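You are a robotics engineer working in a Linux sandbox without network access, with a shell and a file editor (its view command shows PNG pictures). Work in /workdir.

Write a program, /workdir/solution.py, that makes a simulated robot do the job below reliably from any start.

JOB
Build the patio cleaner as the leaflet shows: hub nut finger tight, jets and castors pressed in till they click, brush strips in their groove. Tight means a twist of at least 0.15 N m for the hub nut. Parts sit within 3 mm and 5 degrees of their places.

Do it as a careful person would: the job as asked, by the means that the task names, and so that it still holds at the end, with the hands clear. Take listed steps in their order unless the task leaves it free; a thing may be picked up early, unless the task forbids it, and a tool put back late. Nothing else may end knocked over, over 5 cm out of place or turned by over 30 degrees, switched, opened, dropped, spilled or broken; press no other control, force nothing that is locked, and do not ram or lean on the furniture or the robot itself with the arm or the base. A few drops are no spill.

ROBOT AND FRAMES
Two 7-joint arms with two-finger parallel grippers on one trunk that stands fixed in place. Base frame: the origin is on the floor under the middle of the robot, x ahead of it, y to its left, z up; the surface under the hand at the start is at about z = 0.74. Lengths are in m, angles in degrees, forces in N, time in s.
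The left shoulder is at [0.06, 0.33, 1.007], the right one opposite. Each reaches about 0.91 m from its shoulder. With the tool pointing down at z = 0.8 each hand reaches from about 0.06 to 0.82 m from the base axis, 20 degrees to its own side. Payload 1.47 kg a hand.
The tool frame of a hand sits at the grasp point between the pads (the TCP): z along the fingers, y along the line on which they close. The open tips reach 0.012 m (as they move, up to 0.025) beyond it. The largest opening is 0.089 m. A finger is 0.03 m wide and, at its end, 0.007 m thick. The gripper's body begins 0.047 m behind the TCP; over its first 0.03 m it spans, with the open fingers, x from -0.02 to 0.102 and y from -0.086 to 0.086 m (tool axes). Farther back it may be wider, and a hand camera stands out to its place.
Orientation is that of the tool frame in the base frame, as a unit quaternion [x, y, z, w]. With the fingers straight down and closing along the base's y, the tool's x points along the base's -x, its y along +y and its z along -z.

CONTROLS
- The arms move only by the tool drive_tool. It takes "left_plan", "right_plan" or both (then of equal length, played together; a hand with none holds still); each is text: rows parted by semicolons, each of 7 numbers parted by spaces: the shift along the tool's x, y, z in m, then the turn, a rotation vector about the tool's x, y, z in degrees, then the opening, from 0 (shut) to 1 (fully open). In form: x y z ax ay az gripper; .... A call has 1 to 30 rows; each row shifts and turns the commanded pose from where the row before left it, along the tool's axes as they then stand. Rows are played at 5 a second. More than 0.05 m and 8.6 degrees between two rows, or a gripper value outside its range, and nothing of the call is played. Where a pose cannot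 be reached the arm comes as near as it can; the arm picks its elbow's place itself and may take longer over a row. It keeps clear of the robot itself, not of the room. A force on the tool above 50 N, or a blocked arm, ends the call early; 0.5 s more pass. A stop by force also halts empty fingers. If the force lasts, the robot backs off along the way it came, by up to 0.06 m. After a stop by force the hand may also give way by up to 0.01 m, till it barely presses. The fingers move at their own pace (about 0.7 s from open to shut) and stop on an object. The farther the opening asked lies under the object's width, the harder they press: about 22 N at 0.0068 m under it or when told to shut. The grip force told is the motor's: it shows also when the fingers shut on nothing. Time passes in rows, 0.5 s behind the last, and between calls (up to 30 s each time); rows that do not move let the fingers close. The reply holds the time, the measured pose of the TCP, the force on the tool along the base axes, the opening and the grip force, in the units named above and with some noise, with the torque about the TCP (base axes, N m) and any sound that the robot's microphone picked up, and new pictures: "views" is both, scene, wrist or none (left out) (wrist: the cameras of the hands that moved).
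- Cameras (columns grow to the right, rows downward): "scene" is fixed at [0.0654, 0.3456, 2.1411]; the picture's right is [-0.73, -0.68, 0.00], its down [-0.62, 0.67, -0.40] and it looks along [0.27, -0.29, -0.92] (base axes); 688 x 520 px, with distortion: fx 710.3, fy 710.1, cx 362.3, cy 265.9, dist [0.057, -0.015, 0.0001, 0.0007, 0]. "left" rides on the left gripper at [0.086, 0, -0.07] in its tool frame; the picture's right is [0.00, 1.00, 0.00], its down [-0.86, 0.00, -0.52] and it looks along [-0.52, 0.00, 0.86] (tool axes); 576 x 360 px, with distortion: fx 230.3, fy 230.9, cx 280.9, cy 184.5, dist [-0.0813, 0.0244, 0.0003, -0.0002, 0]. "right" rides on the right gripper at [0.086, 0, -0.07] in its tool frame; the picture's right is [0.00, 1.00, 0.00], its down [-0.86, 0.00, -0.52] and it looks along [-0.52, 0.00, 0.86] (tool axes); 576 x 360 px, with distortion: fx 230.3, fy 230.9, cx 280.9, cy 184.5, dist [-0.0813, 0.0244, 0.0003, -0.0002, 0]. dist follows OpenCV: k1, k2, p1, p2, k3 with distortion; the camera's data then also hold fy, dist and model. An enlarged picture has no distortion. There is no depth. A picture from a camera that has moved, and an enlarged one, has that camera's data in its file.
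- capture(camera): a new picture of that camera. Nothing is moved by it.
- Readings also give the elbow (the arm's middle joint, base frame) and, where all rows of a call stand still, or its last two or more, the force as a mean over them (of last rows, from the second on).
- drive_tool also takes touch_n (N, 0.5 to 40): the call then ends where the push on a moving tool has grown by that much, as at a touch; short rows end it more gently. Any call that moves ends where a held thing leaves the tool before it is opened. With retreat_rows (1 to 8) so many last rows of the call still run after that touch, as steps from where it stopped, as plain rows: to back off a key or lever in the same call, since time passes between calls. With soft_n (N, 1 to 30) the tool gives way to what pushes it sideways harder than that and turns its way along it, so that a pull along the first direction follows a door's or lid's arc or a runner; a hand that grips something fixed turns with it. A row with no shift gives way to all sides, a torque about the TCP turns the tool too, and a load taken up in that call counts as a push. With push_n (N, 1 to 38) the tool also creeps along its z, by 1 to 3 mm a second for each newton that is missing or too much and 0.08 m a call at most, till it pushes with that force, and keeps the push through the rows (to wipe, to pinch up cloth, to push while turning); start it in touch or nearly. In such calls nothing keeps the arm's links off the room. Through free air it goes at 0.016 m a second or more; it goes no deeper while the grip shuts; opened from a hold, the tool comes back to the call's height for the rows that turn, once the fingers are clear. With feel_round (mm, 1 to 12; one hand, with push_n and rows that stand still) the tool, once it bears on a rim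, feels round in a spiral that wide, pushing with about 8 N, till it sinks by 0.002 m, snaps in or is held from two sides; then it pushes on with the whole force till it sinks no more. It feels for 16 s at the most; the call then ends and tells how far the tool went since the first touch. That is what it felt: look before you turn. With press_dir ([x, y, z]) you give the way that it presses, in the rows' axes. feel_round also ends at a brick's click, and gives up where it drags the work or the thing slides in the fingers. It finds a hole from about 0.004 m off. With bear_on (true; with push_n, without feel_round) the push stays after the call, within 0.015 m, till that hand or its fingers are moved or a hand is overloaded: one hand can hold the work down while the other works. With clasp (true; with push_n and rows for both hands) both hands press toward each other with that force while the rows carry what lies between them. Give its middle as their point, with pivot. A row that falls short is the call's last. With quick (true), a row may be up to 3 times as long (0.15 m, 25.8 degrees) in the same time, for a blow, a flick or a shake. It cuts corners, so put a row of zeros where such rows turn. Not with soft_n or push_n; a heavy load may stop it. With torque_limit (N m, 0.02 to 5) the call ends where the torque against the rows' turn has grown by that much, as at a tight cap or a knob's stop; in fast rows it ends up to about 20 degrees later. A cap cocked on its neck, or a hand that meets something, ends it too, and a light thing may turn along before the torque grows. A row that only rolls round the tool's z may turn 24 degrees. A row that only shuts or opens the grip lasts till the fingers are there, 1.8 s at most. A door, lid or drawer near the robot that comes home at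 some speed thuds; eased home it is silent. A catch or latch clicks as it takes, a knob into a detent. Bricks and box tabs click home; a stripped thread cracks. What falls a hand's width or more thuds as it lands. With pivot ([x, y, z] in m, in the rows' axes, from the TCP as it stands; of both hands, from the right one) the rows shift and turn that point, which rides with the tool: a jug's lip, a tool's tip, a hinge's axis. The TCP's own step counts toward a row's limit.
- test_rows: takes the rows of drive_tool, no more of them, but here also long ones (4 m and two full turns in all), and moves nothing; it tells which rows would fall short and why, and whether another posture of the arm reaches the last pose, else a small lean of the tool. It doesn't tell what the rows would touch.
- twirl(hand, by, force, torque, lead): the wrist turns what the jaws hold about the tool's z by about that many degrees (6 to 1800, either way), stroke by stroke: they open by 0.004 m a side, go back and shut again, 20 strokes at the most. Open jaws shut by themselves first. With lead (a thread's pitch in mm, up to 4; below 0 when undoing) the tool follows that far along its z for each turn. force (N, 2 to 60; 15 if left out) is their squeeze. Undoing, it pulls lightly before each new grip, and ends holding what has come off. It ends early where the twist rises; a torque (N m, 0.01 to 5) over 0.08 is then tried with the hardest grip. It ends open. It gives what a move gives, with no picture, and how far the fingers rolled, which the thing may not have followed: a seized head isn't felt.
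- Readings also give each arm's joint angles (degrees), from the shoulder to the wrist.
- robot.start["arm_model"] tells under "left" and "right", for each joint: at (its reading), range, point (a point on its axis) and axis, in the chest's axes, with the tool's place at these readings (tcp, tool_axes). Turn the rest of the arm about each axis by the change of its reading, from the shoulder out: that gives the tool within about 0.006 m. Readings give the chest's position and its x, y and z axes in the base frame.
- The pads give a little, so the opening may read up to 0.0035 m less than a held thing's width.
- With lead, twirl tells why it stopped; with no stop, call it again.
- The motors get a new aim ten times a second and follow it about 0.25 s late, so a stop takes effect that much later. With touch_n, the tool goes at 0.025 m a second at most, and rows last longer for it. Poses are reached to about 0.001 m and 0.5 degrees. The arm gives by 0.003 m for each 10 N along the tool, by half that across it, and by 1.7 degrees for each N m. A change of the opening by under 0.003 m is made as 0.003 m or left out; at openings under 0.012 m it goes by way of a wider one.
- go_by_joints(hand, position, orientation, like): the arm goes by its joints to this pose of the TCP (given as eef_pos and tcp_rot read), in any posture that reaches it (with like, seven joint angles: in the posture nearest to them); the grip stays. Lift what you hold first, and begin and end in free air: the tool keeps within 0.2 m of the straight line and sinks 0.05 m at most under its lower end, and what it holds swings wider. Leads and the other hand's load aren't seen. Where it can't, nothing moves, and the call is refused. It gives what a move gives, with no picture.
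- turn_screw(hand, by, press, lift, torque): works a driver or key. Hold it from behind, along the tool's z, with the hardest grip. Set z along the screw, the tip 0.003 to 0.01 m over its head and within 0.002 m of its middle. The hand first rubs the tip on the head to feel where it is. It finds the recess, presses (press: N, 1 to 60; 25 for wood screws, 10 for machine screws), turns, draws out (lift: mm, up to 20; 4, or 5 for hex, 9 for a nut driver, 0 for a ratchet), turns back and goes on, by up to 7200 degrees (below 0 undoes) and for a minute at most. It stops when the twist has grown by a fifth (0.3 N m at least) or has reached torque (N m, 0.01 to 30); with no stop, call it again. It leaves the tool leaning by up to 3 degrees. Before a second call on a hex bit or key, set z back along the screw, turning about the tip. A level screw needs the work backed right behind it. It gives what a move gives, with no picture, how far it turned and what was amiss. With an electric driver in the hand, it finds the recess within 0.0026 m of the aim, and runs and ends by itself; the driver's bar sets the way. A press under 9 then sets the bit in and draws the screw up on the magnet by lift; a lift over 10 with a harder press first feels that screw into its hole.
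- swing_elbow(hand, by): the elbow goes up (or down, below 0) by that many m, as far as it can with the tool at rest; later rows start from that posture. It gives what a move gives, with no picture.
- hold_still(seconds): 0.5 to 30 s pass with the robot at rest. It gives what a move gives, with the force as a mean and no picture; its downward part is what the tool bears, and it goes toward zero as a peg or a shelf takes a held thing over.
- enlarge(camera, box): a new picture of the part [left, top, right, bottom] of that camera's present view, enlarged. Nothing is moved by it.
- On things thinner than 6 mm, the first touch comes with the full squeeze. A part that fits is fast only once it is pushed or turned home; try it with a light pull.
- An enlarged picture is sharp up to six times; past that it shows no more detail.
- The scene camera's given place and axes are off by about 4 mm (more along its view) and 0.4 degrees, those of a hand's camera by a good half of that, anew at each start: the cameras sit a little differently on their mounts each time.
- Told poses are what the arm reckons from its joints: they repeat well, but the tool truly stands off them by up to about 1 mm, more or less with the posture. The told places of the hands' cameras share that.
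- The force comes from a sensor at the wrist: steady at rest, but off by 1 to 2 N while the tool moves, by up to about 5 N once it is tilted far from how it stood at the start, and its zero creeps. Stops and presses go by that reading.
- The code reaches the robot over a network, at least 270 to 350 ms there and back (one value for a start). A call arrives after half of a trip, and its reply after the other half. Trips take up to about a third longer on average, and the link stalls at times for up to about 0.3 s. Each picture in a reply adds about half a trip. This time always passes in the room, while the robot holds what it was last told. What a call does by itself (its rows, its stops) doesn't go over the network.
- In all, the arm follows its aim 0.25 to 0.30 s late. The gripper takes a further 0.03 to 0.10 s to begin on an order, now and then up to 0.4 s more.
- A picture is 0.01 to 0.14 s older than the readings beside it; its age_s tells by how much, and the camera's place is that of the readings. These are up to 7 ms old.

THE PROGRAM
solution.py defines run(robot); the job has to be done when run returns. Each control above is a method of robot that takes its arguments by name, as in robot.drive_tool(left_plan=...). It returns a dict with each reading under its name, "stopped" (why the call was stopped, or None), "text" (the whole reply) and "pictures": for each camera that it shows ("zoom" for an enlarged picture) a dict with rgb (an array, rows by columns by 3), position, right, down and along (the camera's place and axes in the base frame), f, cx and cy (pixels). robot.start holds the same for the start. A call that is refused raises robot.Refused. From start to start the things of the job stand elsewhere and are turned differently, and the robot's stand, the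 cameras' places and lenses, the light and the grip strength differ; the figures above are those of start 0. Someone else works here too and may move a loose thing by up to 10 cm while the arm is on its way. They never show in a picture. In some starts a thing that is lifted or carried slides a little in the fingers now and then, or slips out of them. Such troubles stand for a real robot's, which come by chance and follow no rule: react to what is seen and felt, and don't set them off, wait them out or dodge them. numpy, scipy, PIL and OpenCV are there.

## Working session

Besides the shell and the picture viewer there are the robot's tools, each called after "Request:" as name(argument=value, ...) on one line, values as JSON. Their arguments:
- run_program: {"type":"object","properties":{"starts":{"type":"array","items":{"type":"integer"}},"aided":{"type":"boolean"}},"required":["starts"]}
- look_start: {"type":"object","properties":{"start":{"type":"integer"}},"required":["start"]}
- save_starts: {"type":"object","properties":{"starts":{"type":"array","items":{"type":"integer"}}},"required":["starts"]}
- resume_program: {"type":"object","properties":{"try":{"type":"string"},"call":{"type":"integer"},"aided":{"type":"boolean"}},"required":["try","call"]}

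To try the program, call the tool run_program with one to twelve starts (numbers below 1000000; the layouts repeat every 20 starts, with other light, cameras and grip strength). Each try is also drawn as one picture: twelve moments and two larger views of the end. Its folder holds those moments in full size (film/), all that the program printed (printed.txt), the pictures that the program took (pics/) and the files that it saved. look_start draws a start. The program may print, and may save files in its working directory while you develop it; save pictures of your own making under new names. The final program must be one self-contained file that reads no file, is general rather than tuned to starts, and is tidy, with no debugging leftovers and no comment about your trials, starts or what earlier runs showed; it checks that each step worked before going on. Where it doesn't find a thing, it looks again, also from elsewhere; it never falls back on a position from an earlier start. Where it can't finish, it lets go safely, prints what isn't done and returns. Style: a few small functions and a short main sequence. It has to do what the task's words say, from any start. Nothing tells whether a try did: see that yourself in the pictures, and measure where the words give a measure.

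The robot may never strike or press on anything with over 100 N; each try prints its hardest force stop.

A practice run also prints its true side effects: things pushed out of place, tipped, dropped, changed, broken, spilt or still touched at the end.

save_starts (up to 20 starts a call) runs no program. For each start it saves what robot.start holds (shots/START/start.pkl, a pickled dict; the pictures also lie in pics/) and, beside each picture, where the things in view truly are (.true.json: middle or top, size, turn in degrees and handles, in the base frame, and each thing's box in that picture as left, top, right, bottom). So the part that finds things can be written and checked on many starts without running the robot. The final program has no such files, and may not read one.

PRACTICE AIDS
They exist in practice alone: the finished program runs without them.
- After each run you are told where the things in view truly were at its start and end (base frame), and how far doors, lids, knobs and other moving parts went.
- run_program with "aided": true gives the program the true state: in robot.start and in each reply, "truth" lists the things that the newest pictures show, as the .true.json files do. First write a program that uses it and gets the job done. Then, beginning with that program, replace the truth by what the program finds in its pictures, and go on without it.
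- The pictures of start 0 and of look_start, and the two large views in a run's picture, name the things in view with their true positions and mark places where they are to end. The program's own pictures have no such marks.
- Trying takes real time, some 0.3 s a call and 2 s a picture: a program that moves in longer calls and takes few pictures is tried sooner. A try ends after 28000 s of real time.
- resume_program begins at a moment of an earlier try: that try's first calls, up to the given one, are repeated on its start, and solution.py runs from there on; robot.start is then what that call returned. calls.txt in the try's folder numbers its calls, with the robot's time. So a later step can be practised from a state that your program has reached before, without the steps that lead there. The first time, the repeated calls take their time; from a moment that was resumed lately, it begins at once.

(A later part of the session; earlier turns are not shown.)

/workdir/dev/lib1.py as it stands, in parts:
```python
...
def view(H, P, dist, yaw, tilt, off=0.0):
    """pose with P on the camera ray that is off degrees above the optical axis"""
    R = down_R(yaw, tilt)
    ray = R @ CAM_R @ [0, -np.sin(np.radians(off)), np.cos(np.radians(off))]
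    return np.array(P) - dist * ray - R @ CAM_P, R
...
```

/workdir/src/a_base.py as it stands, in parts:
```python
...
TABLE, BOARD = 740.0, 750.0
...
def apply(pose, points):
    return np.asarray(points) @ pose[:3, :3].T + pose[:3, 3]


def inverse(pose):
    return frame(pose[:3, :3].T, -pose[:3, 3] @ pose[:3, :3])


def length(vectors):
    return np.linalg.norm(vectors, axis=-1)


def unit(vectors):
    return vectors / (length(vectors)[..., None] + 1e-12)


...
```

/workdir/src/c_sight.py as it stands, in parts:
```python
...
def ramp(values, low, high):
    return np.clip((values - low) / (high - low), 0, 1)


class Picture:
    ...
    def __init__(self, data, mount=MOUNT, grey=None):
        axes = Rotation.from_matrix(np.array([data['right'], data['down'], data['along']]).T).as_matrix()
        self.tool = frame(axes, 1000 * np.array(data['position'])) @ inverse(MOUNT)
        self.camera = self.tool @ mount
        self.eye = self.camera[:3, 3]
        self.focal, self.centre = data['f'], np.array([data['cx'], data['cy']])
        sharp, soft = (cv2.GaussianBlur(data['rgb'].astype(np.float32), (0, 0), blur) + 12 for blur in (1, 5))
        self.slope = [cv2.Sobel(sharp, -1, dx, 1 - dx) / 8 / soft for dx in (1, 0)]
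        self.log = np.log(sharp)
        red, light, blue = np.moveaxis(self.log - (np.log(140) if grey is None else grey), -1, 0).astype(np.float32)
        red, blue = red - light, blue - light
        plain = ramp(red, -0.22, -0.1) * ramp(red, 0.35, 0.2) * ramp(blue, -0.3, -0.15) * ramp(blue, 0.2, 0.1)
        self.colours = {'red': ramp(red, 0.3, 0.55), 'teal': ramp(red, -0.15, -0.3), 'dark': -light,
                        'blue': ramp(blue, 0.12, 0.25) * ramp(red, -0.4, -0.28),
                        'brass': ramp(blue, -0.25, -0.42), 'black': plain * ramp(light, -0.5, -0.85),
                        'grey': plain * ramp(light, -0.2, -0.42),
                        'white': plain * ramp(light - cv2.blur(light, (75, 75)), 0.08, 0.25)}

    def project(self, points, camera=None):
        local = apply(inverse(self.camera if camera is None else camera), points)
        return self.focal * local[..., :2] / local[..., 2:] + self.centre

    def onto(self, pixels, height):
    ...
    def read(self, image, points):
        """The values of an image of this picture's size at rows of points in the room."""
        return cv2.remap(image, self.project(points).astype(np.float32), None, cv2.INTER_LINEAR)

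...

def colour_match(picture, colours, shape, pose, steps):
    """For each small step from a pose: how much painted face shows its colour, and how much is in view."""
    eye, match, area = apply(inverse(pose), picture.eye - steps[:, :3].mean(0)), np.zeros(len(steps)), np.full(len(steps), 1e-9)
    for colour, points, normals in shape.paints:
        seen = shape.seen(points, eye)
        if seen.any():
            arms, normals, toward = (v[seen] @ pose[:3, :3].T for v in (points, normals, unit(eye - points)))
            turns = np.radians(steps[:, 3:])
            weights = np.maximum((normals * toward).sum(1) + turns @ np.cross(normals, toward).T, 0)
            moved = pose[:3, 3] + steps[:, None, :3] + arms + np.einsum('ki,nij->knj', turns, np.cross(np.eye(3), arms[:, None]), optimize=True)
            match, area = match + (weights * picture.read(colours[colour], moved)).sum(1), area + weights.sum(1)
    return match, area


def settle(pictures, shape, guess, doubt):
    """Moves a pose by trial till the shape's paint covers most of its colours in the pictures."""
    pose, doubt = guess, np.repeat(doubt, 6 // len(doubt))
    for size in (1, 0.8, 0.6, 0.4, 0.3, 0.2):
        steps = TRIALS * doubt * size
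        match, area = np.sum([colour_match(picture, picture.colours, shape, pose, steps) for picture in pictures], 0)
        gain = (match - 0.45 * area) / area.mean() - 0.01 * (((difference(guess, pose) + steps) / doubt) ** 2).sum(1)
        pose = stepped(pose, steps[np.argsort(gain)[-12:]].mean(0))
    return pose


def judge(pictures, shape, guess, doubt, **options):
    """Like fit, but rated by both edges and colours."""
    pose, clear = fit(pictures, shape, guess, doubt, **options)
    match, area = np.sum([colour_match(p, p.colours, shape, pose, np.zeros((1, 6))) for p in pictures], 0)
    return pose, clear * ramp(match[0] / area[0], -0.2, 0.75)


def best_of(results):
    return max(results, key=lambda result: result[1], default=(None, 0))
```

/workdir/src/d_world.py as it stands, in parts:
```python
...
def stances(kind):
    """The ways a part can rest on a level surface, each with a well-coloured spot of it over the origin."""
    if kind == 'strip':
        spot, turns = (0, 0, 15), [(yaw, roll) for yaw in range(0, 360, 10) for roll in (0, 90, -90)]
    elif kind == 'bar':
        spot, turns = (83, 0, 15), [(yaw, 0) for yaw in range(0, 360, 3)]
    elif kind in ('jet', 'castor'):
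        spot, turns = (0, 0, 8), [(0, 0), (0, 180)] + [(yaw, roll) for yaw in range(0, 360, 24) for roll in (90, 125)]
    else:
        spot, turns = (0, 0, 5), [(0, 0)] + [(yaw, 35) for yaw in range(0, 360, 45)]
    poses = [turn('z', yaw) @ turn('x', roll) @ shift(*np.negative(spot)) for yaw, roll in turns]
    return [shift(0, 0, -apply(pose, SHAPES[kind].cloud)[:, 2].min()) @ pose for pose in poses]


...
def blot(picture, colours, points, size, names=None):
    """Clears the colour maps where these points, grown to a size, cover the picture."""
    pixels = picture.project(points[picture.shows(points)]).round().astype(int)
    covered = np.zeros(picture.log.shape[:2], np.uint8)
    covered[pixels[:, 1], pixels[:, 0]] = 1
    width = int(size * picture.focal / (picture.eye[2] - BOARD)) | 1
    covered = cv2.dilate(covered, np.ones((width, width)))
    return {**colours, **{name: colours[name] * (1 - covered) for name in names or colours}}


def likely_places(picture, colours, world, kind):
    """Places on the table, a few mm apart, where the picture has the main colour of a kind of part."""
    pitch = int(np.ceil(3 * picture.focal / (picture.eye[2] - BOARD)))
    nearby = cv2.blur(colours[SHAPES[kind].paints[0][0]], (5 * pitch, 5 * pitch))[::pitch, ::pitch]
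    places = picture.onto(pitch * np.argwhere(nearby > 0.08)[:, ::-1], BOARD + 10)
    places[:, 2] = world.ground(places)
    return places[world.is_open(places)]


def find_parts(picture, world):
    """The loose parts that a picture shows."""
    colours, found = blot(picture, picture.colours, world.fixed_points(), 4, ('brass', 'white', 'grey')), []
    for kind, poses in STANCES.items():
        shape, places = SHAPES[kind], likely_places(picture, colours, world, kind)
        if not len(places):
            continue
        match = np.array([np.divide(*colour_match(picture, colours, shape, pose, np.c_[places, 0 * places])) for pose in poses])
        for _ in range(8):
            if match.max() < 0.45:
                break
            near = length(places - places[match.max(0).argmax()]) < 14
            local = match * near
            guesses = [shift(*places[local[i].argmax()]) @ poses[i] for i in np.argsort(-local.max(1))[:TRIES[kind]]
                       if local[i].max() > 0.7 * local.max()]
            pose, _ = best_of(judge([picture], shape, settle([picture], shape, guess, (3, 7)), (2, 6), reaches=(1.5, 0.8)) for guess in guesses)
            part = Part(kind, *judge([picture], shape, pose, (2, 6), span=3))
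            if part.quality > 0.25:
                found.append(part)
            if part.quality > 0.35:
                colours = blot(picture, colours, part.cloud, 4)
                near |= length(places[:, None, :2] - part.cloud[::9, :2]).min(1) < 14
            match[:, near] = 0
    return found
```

View /workdir/pics/a.png

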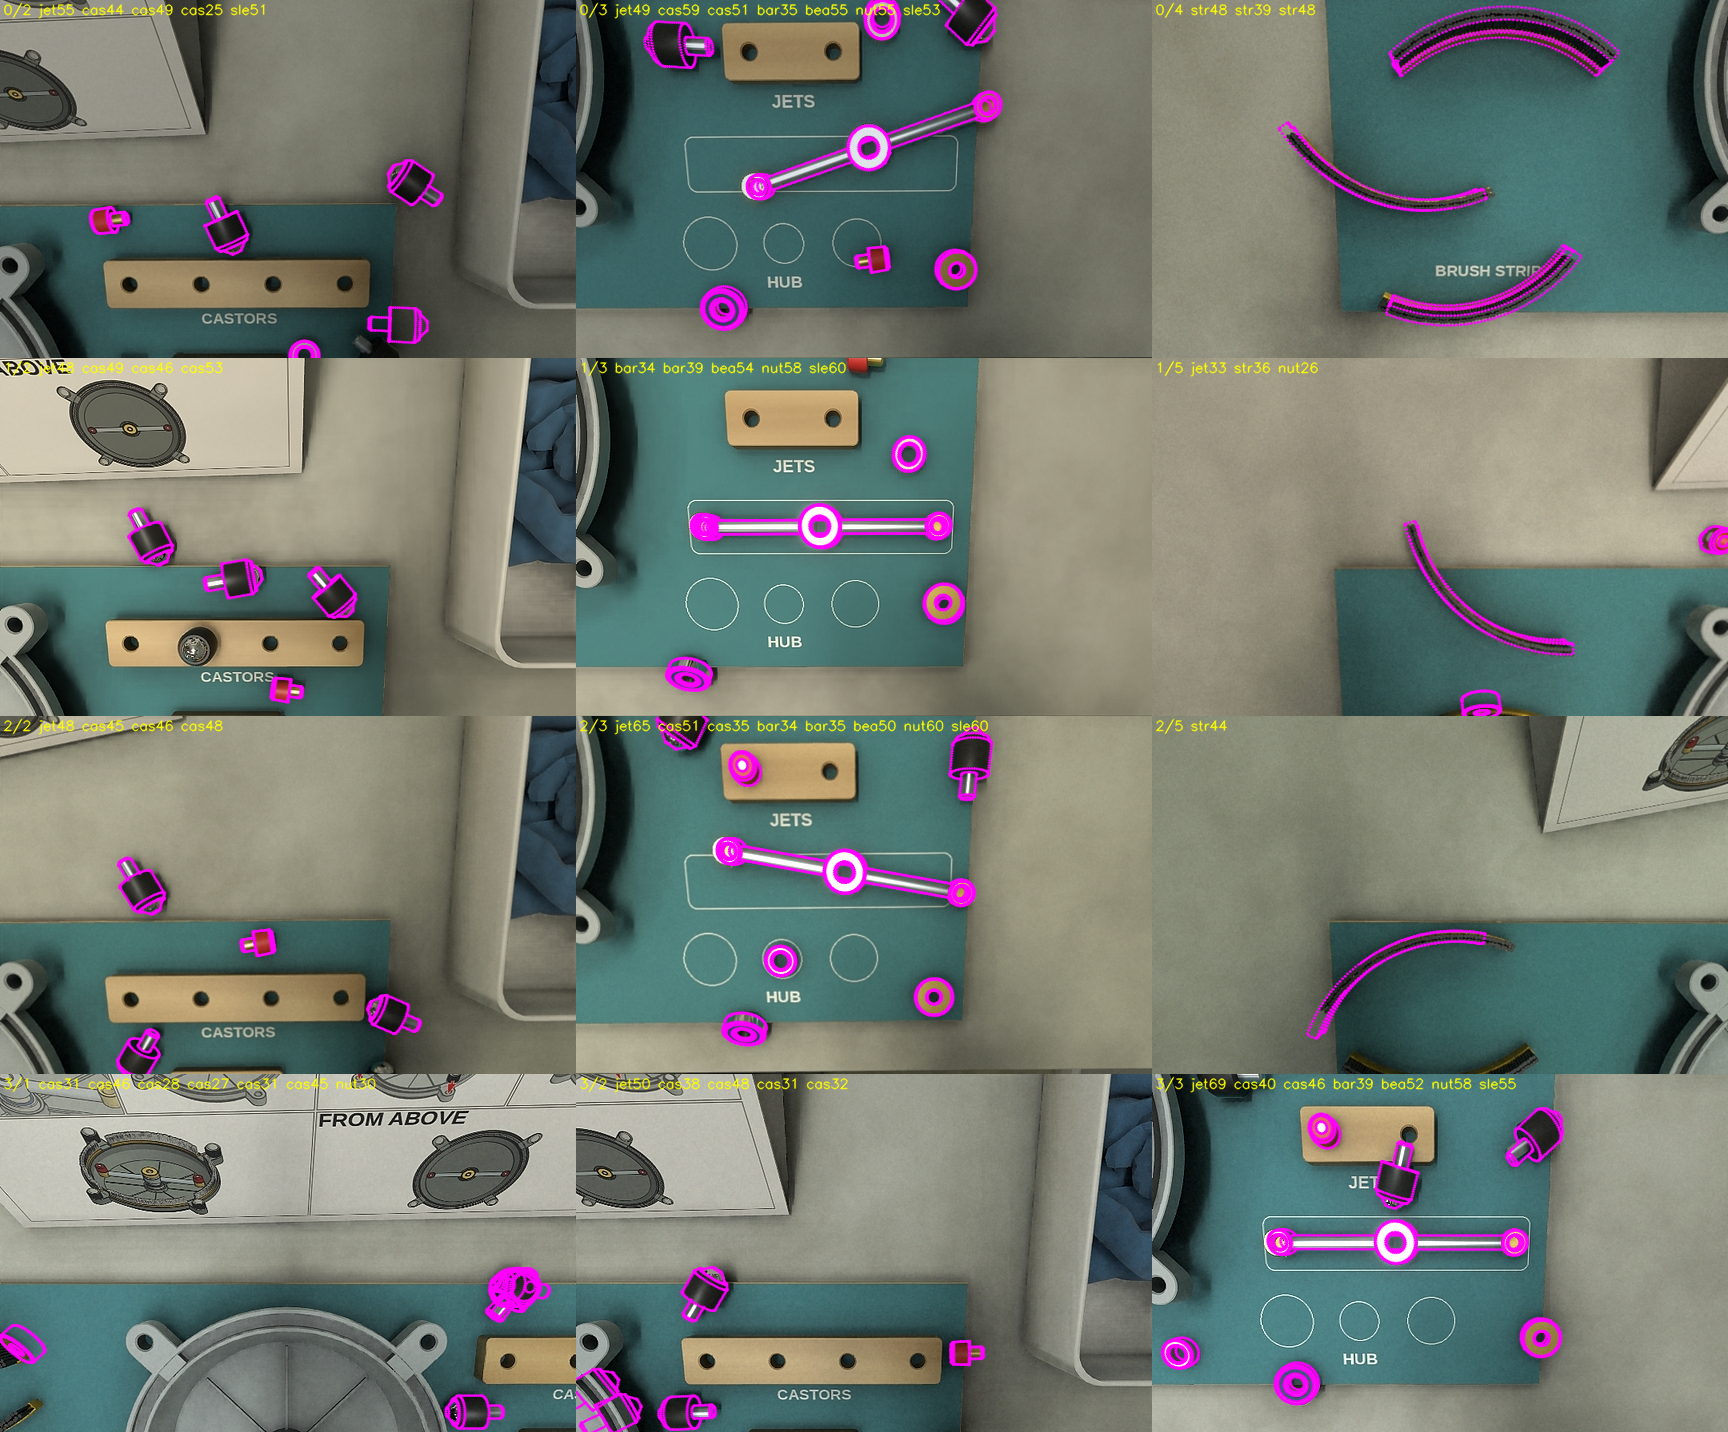

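```bash
cd /workdir; python3 - <<'E'
s=open('src/c_sight.py').read()
a=s.index("        plain = ramp"); b=s.index("    def project")
s=s[:a]+'''        plain = ramp(red, -0.22, -0.1) * ramp(red, 0.4, 0.25) * ramp(blue, -0.35, -0.2) * ramp(blue, 0.2, 0.1)
        self.density = self.focal / (self.eye[2] - BOARD)
        lighter = light - cv2.blur(light, (int(50 * self.density),) * 2)
        glare = ramp(sharp[..., :2].min(-1), 250, 262)
        self.colours = {'red': ramp(red, 0.3, 0.55), 'teal': ramp(red, -0.15, -0.3), 'dark': -light,
                        'blue': ramp(blue, 0.12, 0.25) * ramp(red, -0.4, -0.28),
                        'brass': np.maximum(ramp(blue, -0.25, -0.42), 0.7 * glare),
                        'black': plain * ramp(light, -0.45, -0.8),
                        'grey': plain * ramp(np.minimum(lighter, light + 0.6), -0.05, -0.2),
                        'white': plain * ramp(lighter, 0.08, 0.25)}

'''+s[b:]
a=s.index('def colour_match'); b=s.index('def settle')
s=s[:a]+'''def colour_match(picture, colours, shape, pose, steps, stride=1):
    """For each step from a pose: how much painted face shows its colour, and how much is in view."""
    eye = apply(inverse(pose), picture.eye - steps[:, :3].mean(0))
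    match, area, turns = np.zeros(len(steps)), np.full(len(steps), 1e-9), np.radians(steps[:, 3:])
    for colour, points, normals in shape.paints:
        seen = np.flatnonzero(((eye - points) * normals).sum(1) > 0)[::stride]
        seen = seen[shape.seen(points[seen], eye)]
        if len(seen):
            arms, normals, toward = (v[seen] @ pose[:3, :3].T for v in (points, normals, unit(eye - points)))
            weights = np.maximum((normals * toward).sum(1) + turns @ np.cross(normals, toward).T, 0)
            swings = (turns @ np.cross(np.eye(3)[:, None], arms).reshape(3, -1)).reshape(len(steps), -1, 3)
            match += (weights * picture.read(colours[colour], pose[:3, 3] + steps[:, None, :3] + arms + swings)).sum(1)
            area += weights.sum(1)
    return match, area


'''+s[b:]
s=s.replace("""        local = apply(inverse(self.camera if camera is None else camera), points)
        return self.focal * local[..., :2] / local[..., 2:] + self.centre
""","""        local = apply(inverse(self.camera if camera is None else camera), points)
        return self.focal / local[..., 2:] * local[..., :2] + self.centre
""")
open('src/c_sight.py','w').write(s)
s=open('src/a_base.py').read()
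s=s.replace("    return np.asarray(points) @ pose[:3, :3].T + pose[:3, 3]","    return (np.reshape(points, (-1, 3)) @ pose[:3, :3].T + pose[:3, 3]).reshape(np.shape(points))")
s=s.replace("    return np.linalg.norm(vectors, axis=-1)","    return np.sqrt(np.einsum('...i,...i', vectors, vectors))")
open('src/a_base.py','w').write(s)
s=open('src/d_world.py').read()
s=s.replace("size * picture.focal / (picture.eye[2] - BOARD)","size * picture.density").replace("int(np.ceil(3 * picture.focal / (picture.eye[2] - BOARD)))","round(4 * picture.density)").replace("(5 * pitch, 5 * pitch))","(3 * pitch, 3 * pitch))").replace("nearby > 0.08","nearby > 0.1")
s=s.replace("np.c_[places, 0 * places]))","np.c_[places, 0 * places], stride))").replace("        if not len(places):","        stride = 1 + len(shape.paints[0][1]) // 100\n        if not len(places):")
s=s.replace("""            pose, _ = best_of(judge([picture], shape, settle([picture], shape, guess, (3, 7)), (2, 6), reaches=(1.5, 0.8)) for guess in guesses)
""","""            if kind == 'strip':
                guesses = [settle([picture], shape, guess, (4, 6)) for guess in guesses]
            pose, _ = best_of(judge([picture], shape, guess, (3, 8), reaches=(2, 1.5, 0.8)) for guess in guesses)
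""")
open('src/d_world.py','w').write(s)
E
python3 -m cProfile -s tottime dev/t8.py "range(10)" | cut -c1-150 | head -24
```

```text
bearing 19 q [0.28 0.3  0.44] err [ 6.85  9.76 11.9 ] tilt [ 3.35 29.65 33.03] false [0.47, 0.44]
sleeve 14 q [0.33 0.43 0.54] err [4.1  7.98 9.25] tilt [26.39 32.52 37.66] false [0.34, 0.33, 0.33, 0.31, 0.31, 0.31, 0.3, 0.3, 0.29, 0.29]
bar 11 q [0.25 0.36 0.44] err [1.44 3.16 4.94] tilt [2.28 4.74 5.73] false []
nut 9 q [0.36 0.47 0.59] err [4.89 5.6  6.33] tilt [19.86 27.82 35.47] false [0.29, 0.29, 0.28, 0.28, 0.27, 0.27, 0.26]
jet 27 q [0.34 0.4  0.48] err [ 1.64  3.64 10.55] tilt [ 1.41 13.37 85.43] false []
castor 52 q [0.27 0.32 0.43] err [ 3.32  6.7  11.41] tilt [ 1.59 31.5  86.22] false [0.43, 0.31, 0.31, 0.31, 0.28, 0.27, 0.26, 0.26, 0.26, 0.26]
strip 38 q [0.3  0.35 0.44] err [ 4.06 11.   11.89] tilt [ 5.   12.13 15.31] false [0.51, 0.43, 0.42, 0.42, 0.36, 0.31, 0.3, 0.28, 0.27, 0.27]
miss [(1, 2, 'castor'), (1, 2, 'castor'), (2, 2, 'castor'), (4, 4, 'strip'), (4, 5, 'strip'), (5, 3, 'bearing'), (5, 5, 'strip'), (6, 3, 'nut'), (6, 5
         75961691 function calls (75638341 primitive calls) in 177.375 seconds

   Ordered by: internal time

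   ncalls  tottime  percall  cumtime  percall filename:lineno(function)
   430569   11.893    0.000   13.636    0.000 a_base.py:48(apply)
    24516   11.439    0.000   58.403    0.002 c_sight.py:110(colour_match)
   181897   11.344    0.000   25.138    0.000 b_shapes.py:47(holds)
   106560    8.714    0.000   15.767    0.000 c_sight.py:37(project)
    73834    8.612    0.000    8.612    0.000 {remap}
  1094071    6.042    0.000    6.042    0.000 {method 'reduce' of 'numpy.ufunc' objects}
      731    5.450    0.007   11.211    0.015 c_sight.py:81(snap)
   261487    5.281    0.000   15.222    0.000 numeric.py:1556(cross)
  2100614    4.917    0.000    7.568    0.000 numeric.py:1420(normalize_axis_tuple)
   366857    4.860    0.000    7.677    0.000 function_base.py:26(linspace)
   240147    4.815    0.000    6.433    0.000 _index_tricks_impl.py:344(__getitem__)
```

View /workdir/pics/a.png

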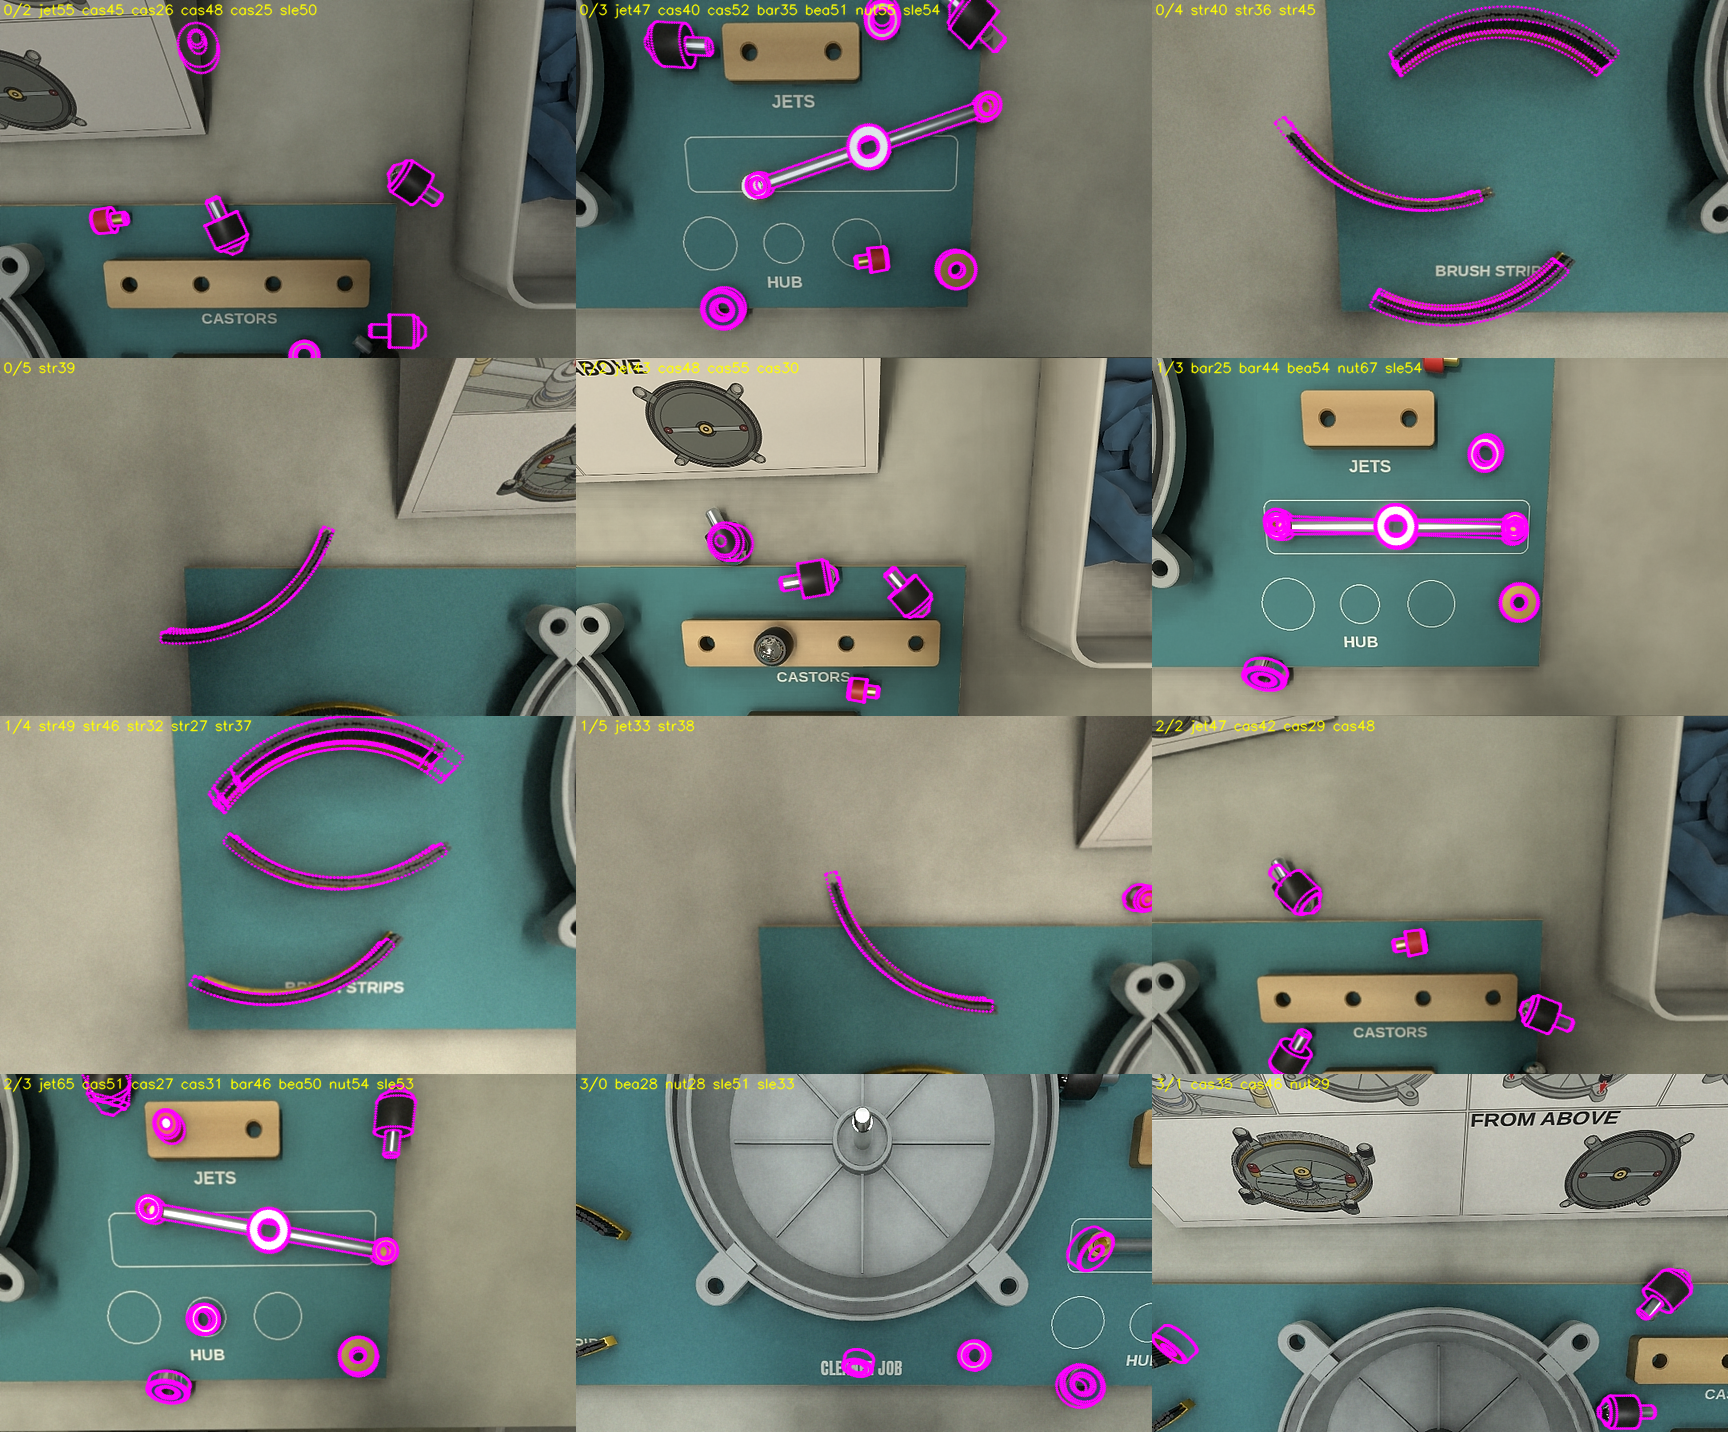

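```bash
cd /workdir; ls; ls src dev runs; wc -l src/*.py; cat src/a_base.py src/b_shapes.py
```

```text
__pycache__
dev
pics
runs
shots
solution.py
src
start0
dev:
decks.pkl
e1.py
e2.py
e3.py
e4.py
e5.py
fits.pkl
geo.py
grey.pkl
last.sh
lib0.py
lib1.py
m1.py
m2.py
m3.py
mk.sh
mont.py
mounts.pkl
t1.py
t2.py
t3.py
t4.py
t5.py
t6.py
t7.py
t8.py
t9.py
truth.py
vt.py
x2.npy

runs:
002_start2
003_start7
004_start2
005_start7
006_start1
006_start21
007_start0
007_start1
007_start2
007_start3
007_start4
007_start5
007_start6
007_start7
007_start8
007_start9

src:
a_base.py
b_shapes.py
c_sight.py
d_world.py
   80 src/a_base.py
  103 src/b_shapes.py
  146 src/c_sight.py
  119 src/d_world.py
  448 total
"""Builds the patio cleaner: hub stack, jets, castors and brush strips.

Lengths are in mm, angles in degrees, forces in N. A pose is a 4 x 4 matrix in the base frame.
"""
import itertools

import cv2
import numpy as np
from scipy import ndimage
from scipy.optimize import least_squares
from scipy.spatial.transform import Rotation

TABLE, BOARD = 740.0, 750.0
UP = np.array([0.0, 0.0, 1.0])


# ---------------------------------------------------------------- geometry

def frame(axes=np.eye(3), origin=(0, 0, 0)):
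    pose = np.eye(4)
    pose[:3, :3], pose[:3, 3] = axes, origin
    return pose


def shift(x, y, z):
    return frame(origin=(x, y, z))


def turn(axis, angle):
    return frame(Rotation.from_euler(axis, angle, degrees=True).as_matrix())


def nudge(step):
    """The pose of a shift and a rotation vector."""
    return frame(Rotation.from_rotvec(step[3:], degrees=True).as_matrix(), step[:3])


def difference(a, b):
    """The shift and rotation vector, in the base's axes, that lead from pose a to pose b."""
    return np.r_[b[:3, 3] - a[:3, 3], Rotation.from_matrix(b[:3, :3] @ a[:3, :3].T).as_rotvec(degrees=True)]


def stepped(pose, step):
    """The pose that lies this difference away."""
    return frame(nudge(step)[:3, :3] @ pose[:3, :3], pose[:3, 3] + step[:3])


def apply(pose, points):
    return (np.reshape(points, (-1, 3)) @ pose[:3, :3].T + pose[:3, 3]).reshape(np.shape(points))


def inverse(pose):
    return frame(pose[:3, :3].T, -pose[:3, 3] @ pose[:3, :3])


def length(vectors):
    return np.sqrt(np.einsum('...i,...i', vectors, vectors))


def unit(vectors):
    return vectors / (length(vectors)[..., None] + 1e-12)


def azimuth(vector):
    return np.degrees(np.arctan2(vector[1], vector[0]))


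def angle_between(a, b):
    return np.degrees(np.arccos(np.clip(unit(a) @ unit(b), -1, 1)))


def wrap(angle):
    return (angle + 180) % 360 - 180


def spread(low, high, pitch):
    """The middles of equal steps, each at most a pitch long, between two values or points."""
    count = max(1, int(np.ceil(np.linalg.norm(np.subtract(high, low)) / pitch)))
    return np.linspace(low, high, 2 * count + 1)[1::2]


# ---------------------------------------------------------------- shapes of the parts

class Piece:
    """A turned body, given by rows of (height, bore radius, outer radius), over an arc about the y axis."""

    def __init__(self, colour, rows, place=np.eye(4), arc=360):
        self.colour, self.rows, self.place, self.arc = colour, np.array(rows, float), place, np.radians(arc)
        self.outline = self.rows[:, [2, 0]]
        self.section = np.vstack([self.outline, self.rows[::-1, [1, 0]]])
        self.sides = [(a, b) for a, b in zip(self.section, np.roll(self.section, 1, 0)) if length(a - b) and a[0] + b[0]]

    def circle(self, radius, height, pitch):
        angles = spread(-self.arc / 2 * radius, self.arc / 2 * radius, pitch) / max(radius, 1e-6)
        out = np.c_[np.sin(angles), np.cos(angles), 0 * angles]
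        return radius * out + height * UP, np.cross(UP, out)

    def line(self, a, b, angle, pitch):
        ends = [[r * np.sin(angle), r * np.cos(angle), z] for r, z in (a, b)]
        points = spread(*ends, pitch)
        return points, np.tile(unit(np.subtract(*ends)), (len(points), 1))

    def edges(self, eye, pitch):
        """Points on the creases and on the limbs as seen from the eye, and their directions."""
        eye = apply(inverse(self.place), eye)
        curves = [self.circle(r, z, pitch) for r, z in np.unique(self.section, axis=0) if r > 0]
        for a, b in zip(self.outline, self.outline[1:]):
            cosine = (a[0] + (b[0] - a[0]) / (b[1] - a[1]) * (eye[2] - a[1])) / (length(eye[:2]) + 1e-9)
            if abs(cosine) < 1 and self.arc > 6:
                curves += [self.line(a, b, np.arctan2(*eye[:2]) + s * np.arccos(cosine), pitch) for s in (1, -1)]
        if self.arc < 6 and len(self.outline) > 1:
            curves += [self.line(a, b, s * self.arc / 2, pitch) for s in (1, -1) for a, b in self.sides]
        points, directions = map(np.vstack, zip(*curves))
        return apply(self.place, points), directions @ self.place[:3, :3].T

    def skin(self, pitch):
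        """Points all over the surface, and their normals."""
        points, normals = [], []
        for a, b in self.sides:
            rise, run = unit(a - b)[::-1]
            for radius, height in spread(a, b, pitch):
                circle, directions = self.circle(radius, height, pitch)
                points.append(circle)
                normals.append(rise * np.cross(directions, UP) - run * UP)
        return apply(self.place, np.vstack(points)), np.vstack(normals) @ self.place[:3, :3].T

    def holds(self, points, margin=0.1):
        x, y, z = np.moveaxis(apply(inverse(self.place), points), -1, 0)
        heights, bores, radii = self.rows.T
        radius = np.hypot(x, y)
        return ((z > heights[0] + margin) & (z < heights[-1] - margin) & (np.abs(np.arctan2(x, y)) <= self.arc / 2)
                & (radius > np.interp(z, heights, bores) + margin) & (radius < np.interp(z, heights, radii) - margin))


class Shape:
    """A rigid thing made of pieces."""

    def __init__(self, pitch, *pieces):
        self.pitch, self.pieces = pitch, pieces
        self.cloud = np.vstack([piece.skin(2.5)[0] for piece in pieces])
        self.paints = [(piece.colour, *piece.skin(2 * pitch)) for piece in pieces if piece.colour]

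    def seen(self, points, eye):
        rays = points[:, None] + unit(eye - points)[:, None] * np.geomspace(0.4, 36, 14)[:, None]
        return ~np.any([piece.holds(rays).any(1) for piece in self.pieces], 0)

    def edges(self, eye):
        points, directions = map(np.vstack, zip(*[piece.edges(eye, self.pitch) for piece in self.pieces]))
        seen = self.seen(points, eye)
        return points[seen], directions[seen]


def face(bore, radius, height, place=np.eye(4), arc=360, colour=None):
    return Piece(colour, [(height, bore, radius)], place, arc)


def ring(bore, radius, height, inner, outer, place=np.eye(4)):
    """A ring with chamfers of these sizes on its inner and outer edges."""
    ends, depth = (bore + inner, radius - outer), max(inner, outer)
    return Piece(None, [(0, *ends), (depth, bore, radius), (height - depth, bore, radius), (height, *ends)], place)


LUGS = [turn('z', angle) @ shift(136, 0, 0) for angle in (45, -45, 135, -135)]
DECK = Shape(3, face(0, 90.9, 5.5), face(17.2, 19.5, 13.7), face(103.7, 106.6, 41.2), face(115.1, 119.1, 41.2),
             *[face(0, 12, 41.2, lug @ turn('z', -90), 180) for lug in LUGS], *[face(0, 5.1, 40.8, lug) for lug in LUGS])
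SOCKETS = [shift(x, 0, 15.6) for x in (83.1, -83.1)]
SHAPES = {
    'bearing': Shape(1.5, ring(6.2, 16, 10.2, 1, 0.8), face(9, 13.5, 10.2, colour='blue')),
    'sleeve': Shape(1.2, ring(6.2, 11.1, 10.2, 0.8, 0.6), face(7, 10.5, 10.2, colour='white')),
    'bar': Shape(1.5, ring(6.2, 14.6, 15.6, 0.8, 0.6),
                 Piece(None, [(-76, 0, 4.8), (76, 0, 4.8)], shift(0, 0, 7.3) @ turn('y', 90)),
                 *[ring(4.6, 8.6, 14, 0.9, 0.5, socket @ shift(0, 0, -14)) for socket in SOCKETS],
                 *[face(5.5, 8.1, 0, socket, colour='brass') for socket in SOCKETS]),
    'nut': Shape(1.5, ring(5.2, 14.1, 12.4, 0.3, 0.8), face(5.5, 13.3, 12.4, colour='brass')),
    'jet': Shape(1, Piece('red', [(0, 0, 9), (11.6, 0, 8.45), (13, 0, 6.9)]), face(0, 3.5, 13.2),
                 Piece('brass', [(-10.3, 0, 3.3), (-9.1, 0, 4.5), (0, 0, 4.5)])),
    'castor': Shape(1.5, Piece('black', [(0, 0, 12.6), (17.8, 0, 12.6), (21, 0, 10.5)]),
                    Piece(None, [(21, 0, 9), (26.5, 0, 3.5)]),
                    Piece(None, [(-15.1, 0, 3.6), (-13.6, 0, 5), (0, 0, 5)])),
    'strip': Shape(2.5, Piece('grey', [(9.5, 108.4, 113.6), (30, 107.4, 114.6)], shift(0, -111, 0), 78),
                   Piece('brass', [(0, 107.1, 114.9), (9.5, 107.1, 114.9)], shift(0, -111, 0), 78.7)),
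}
```

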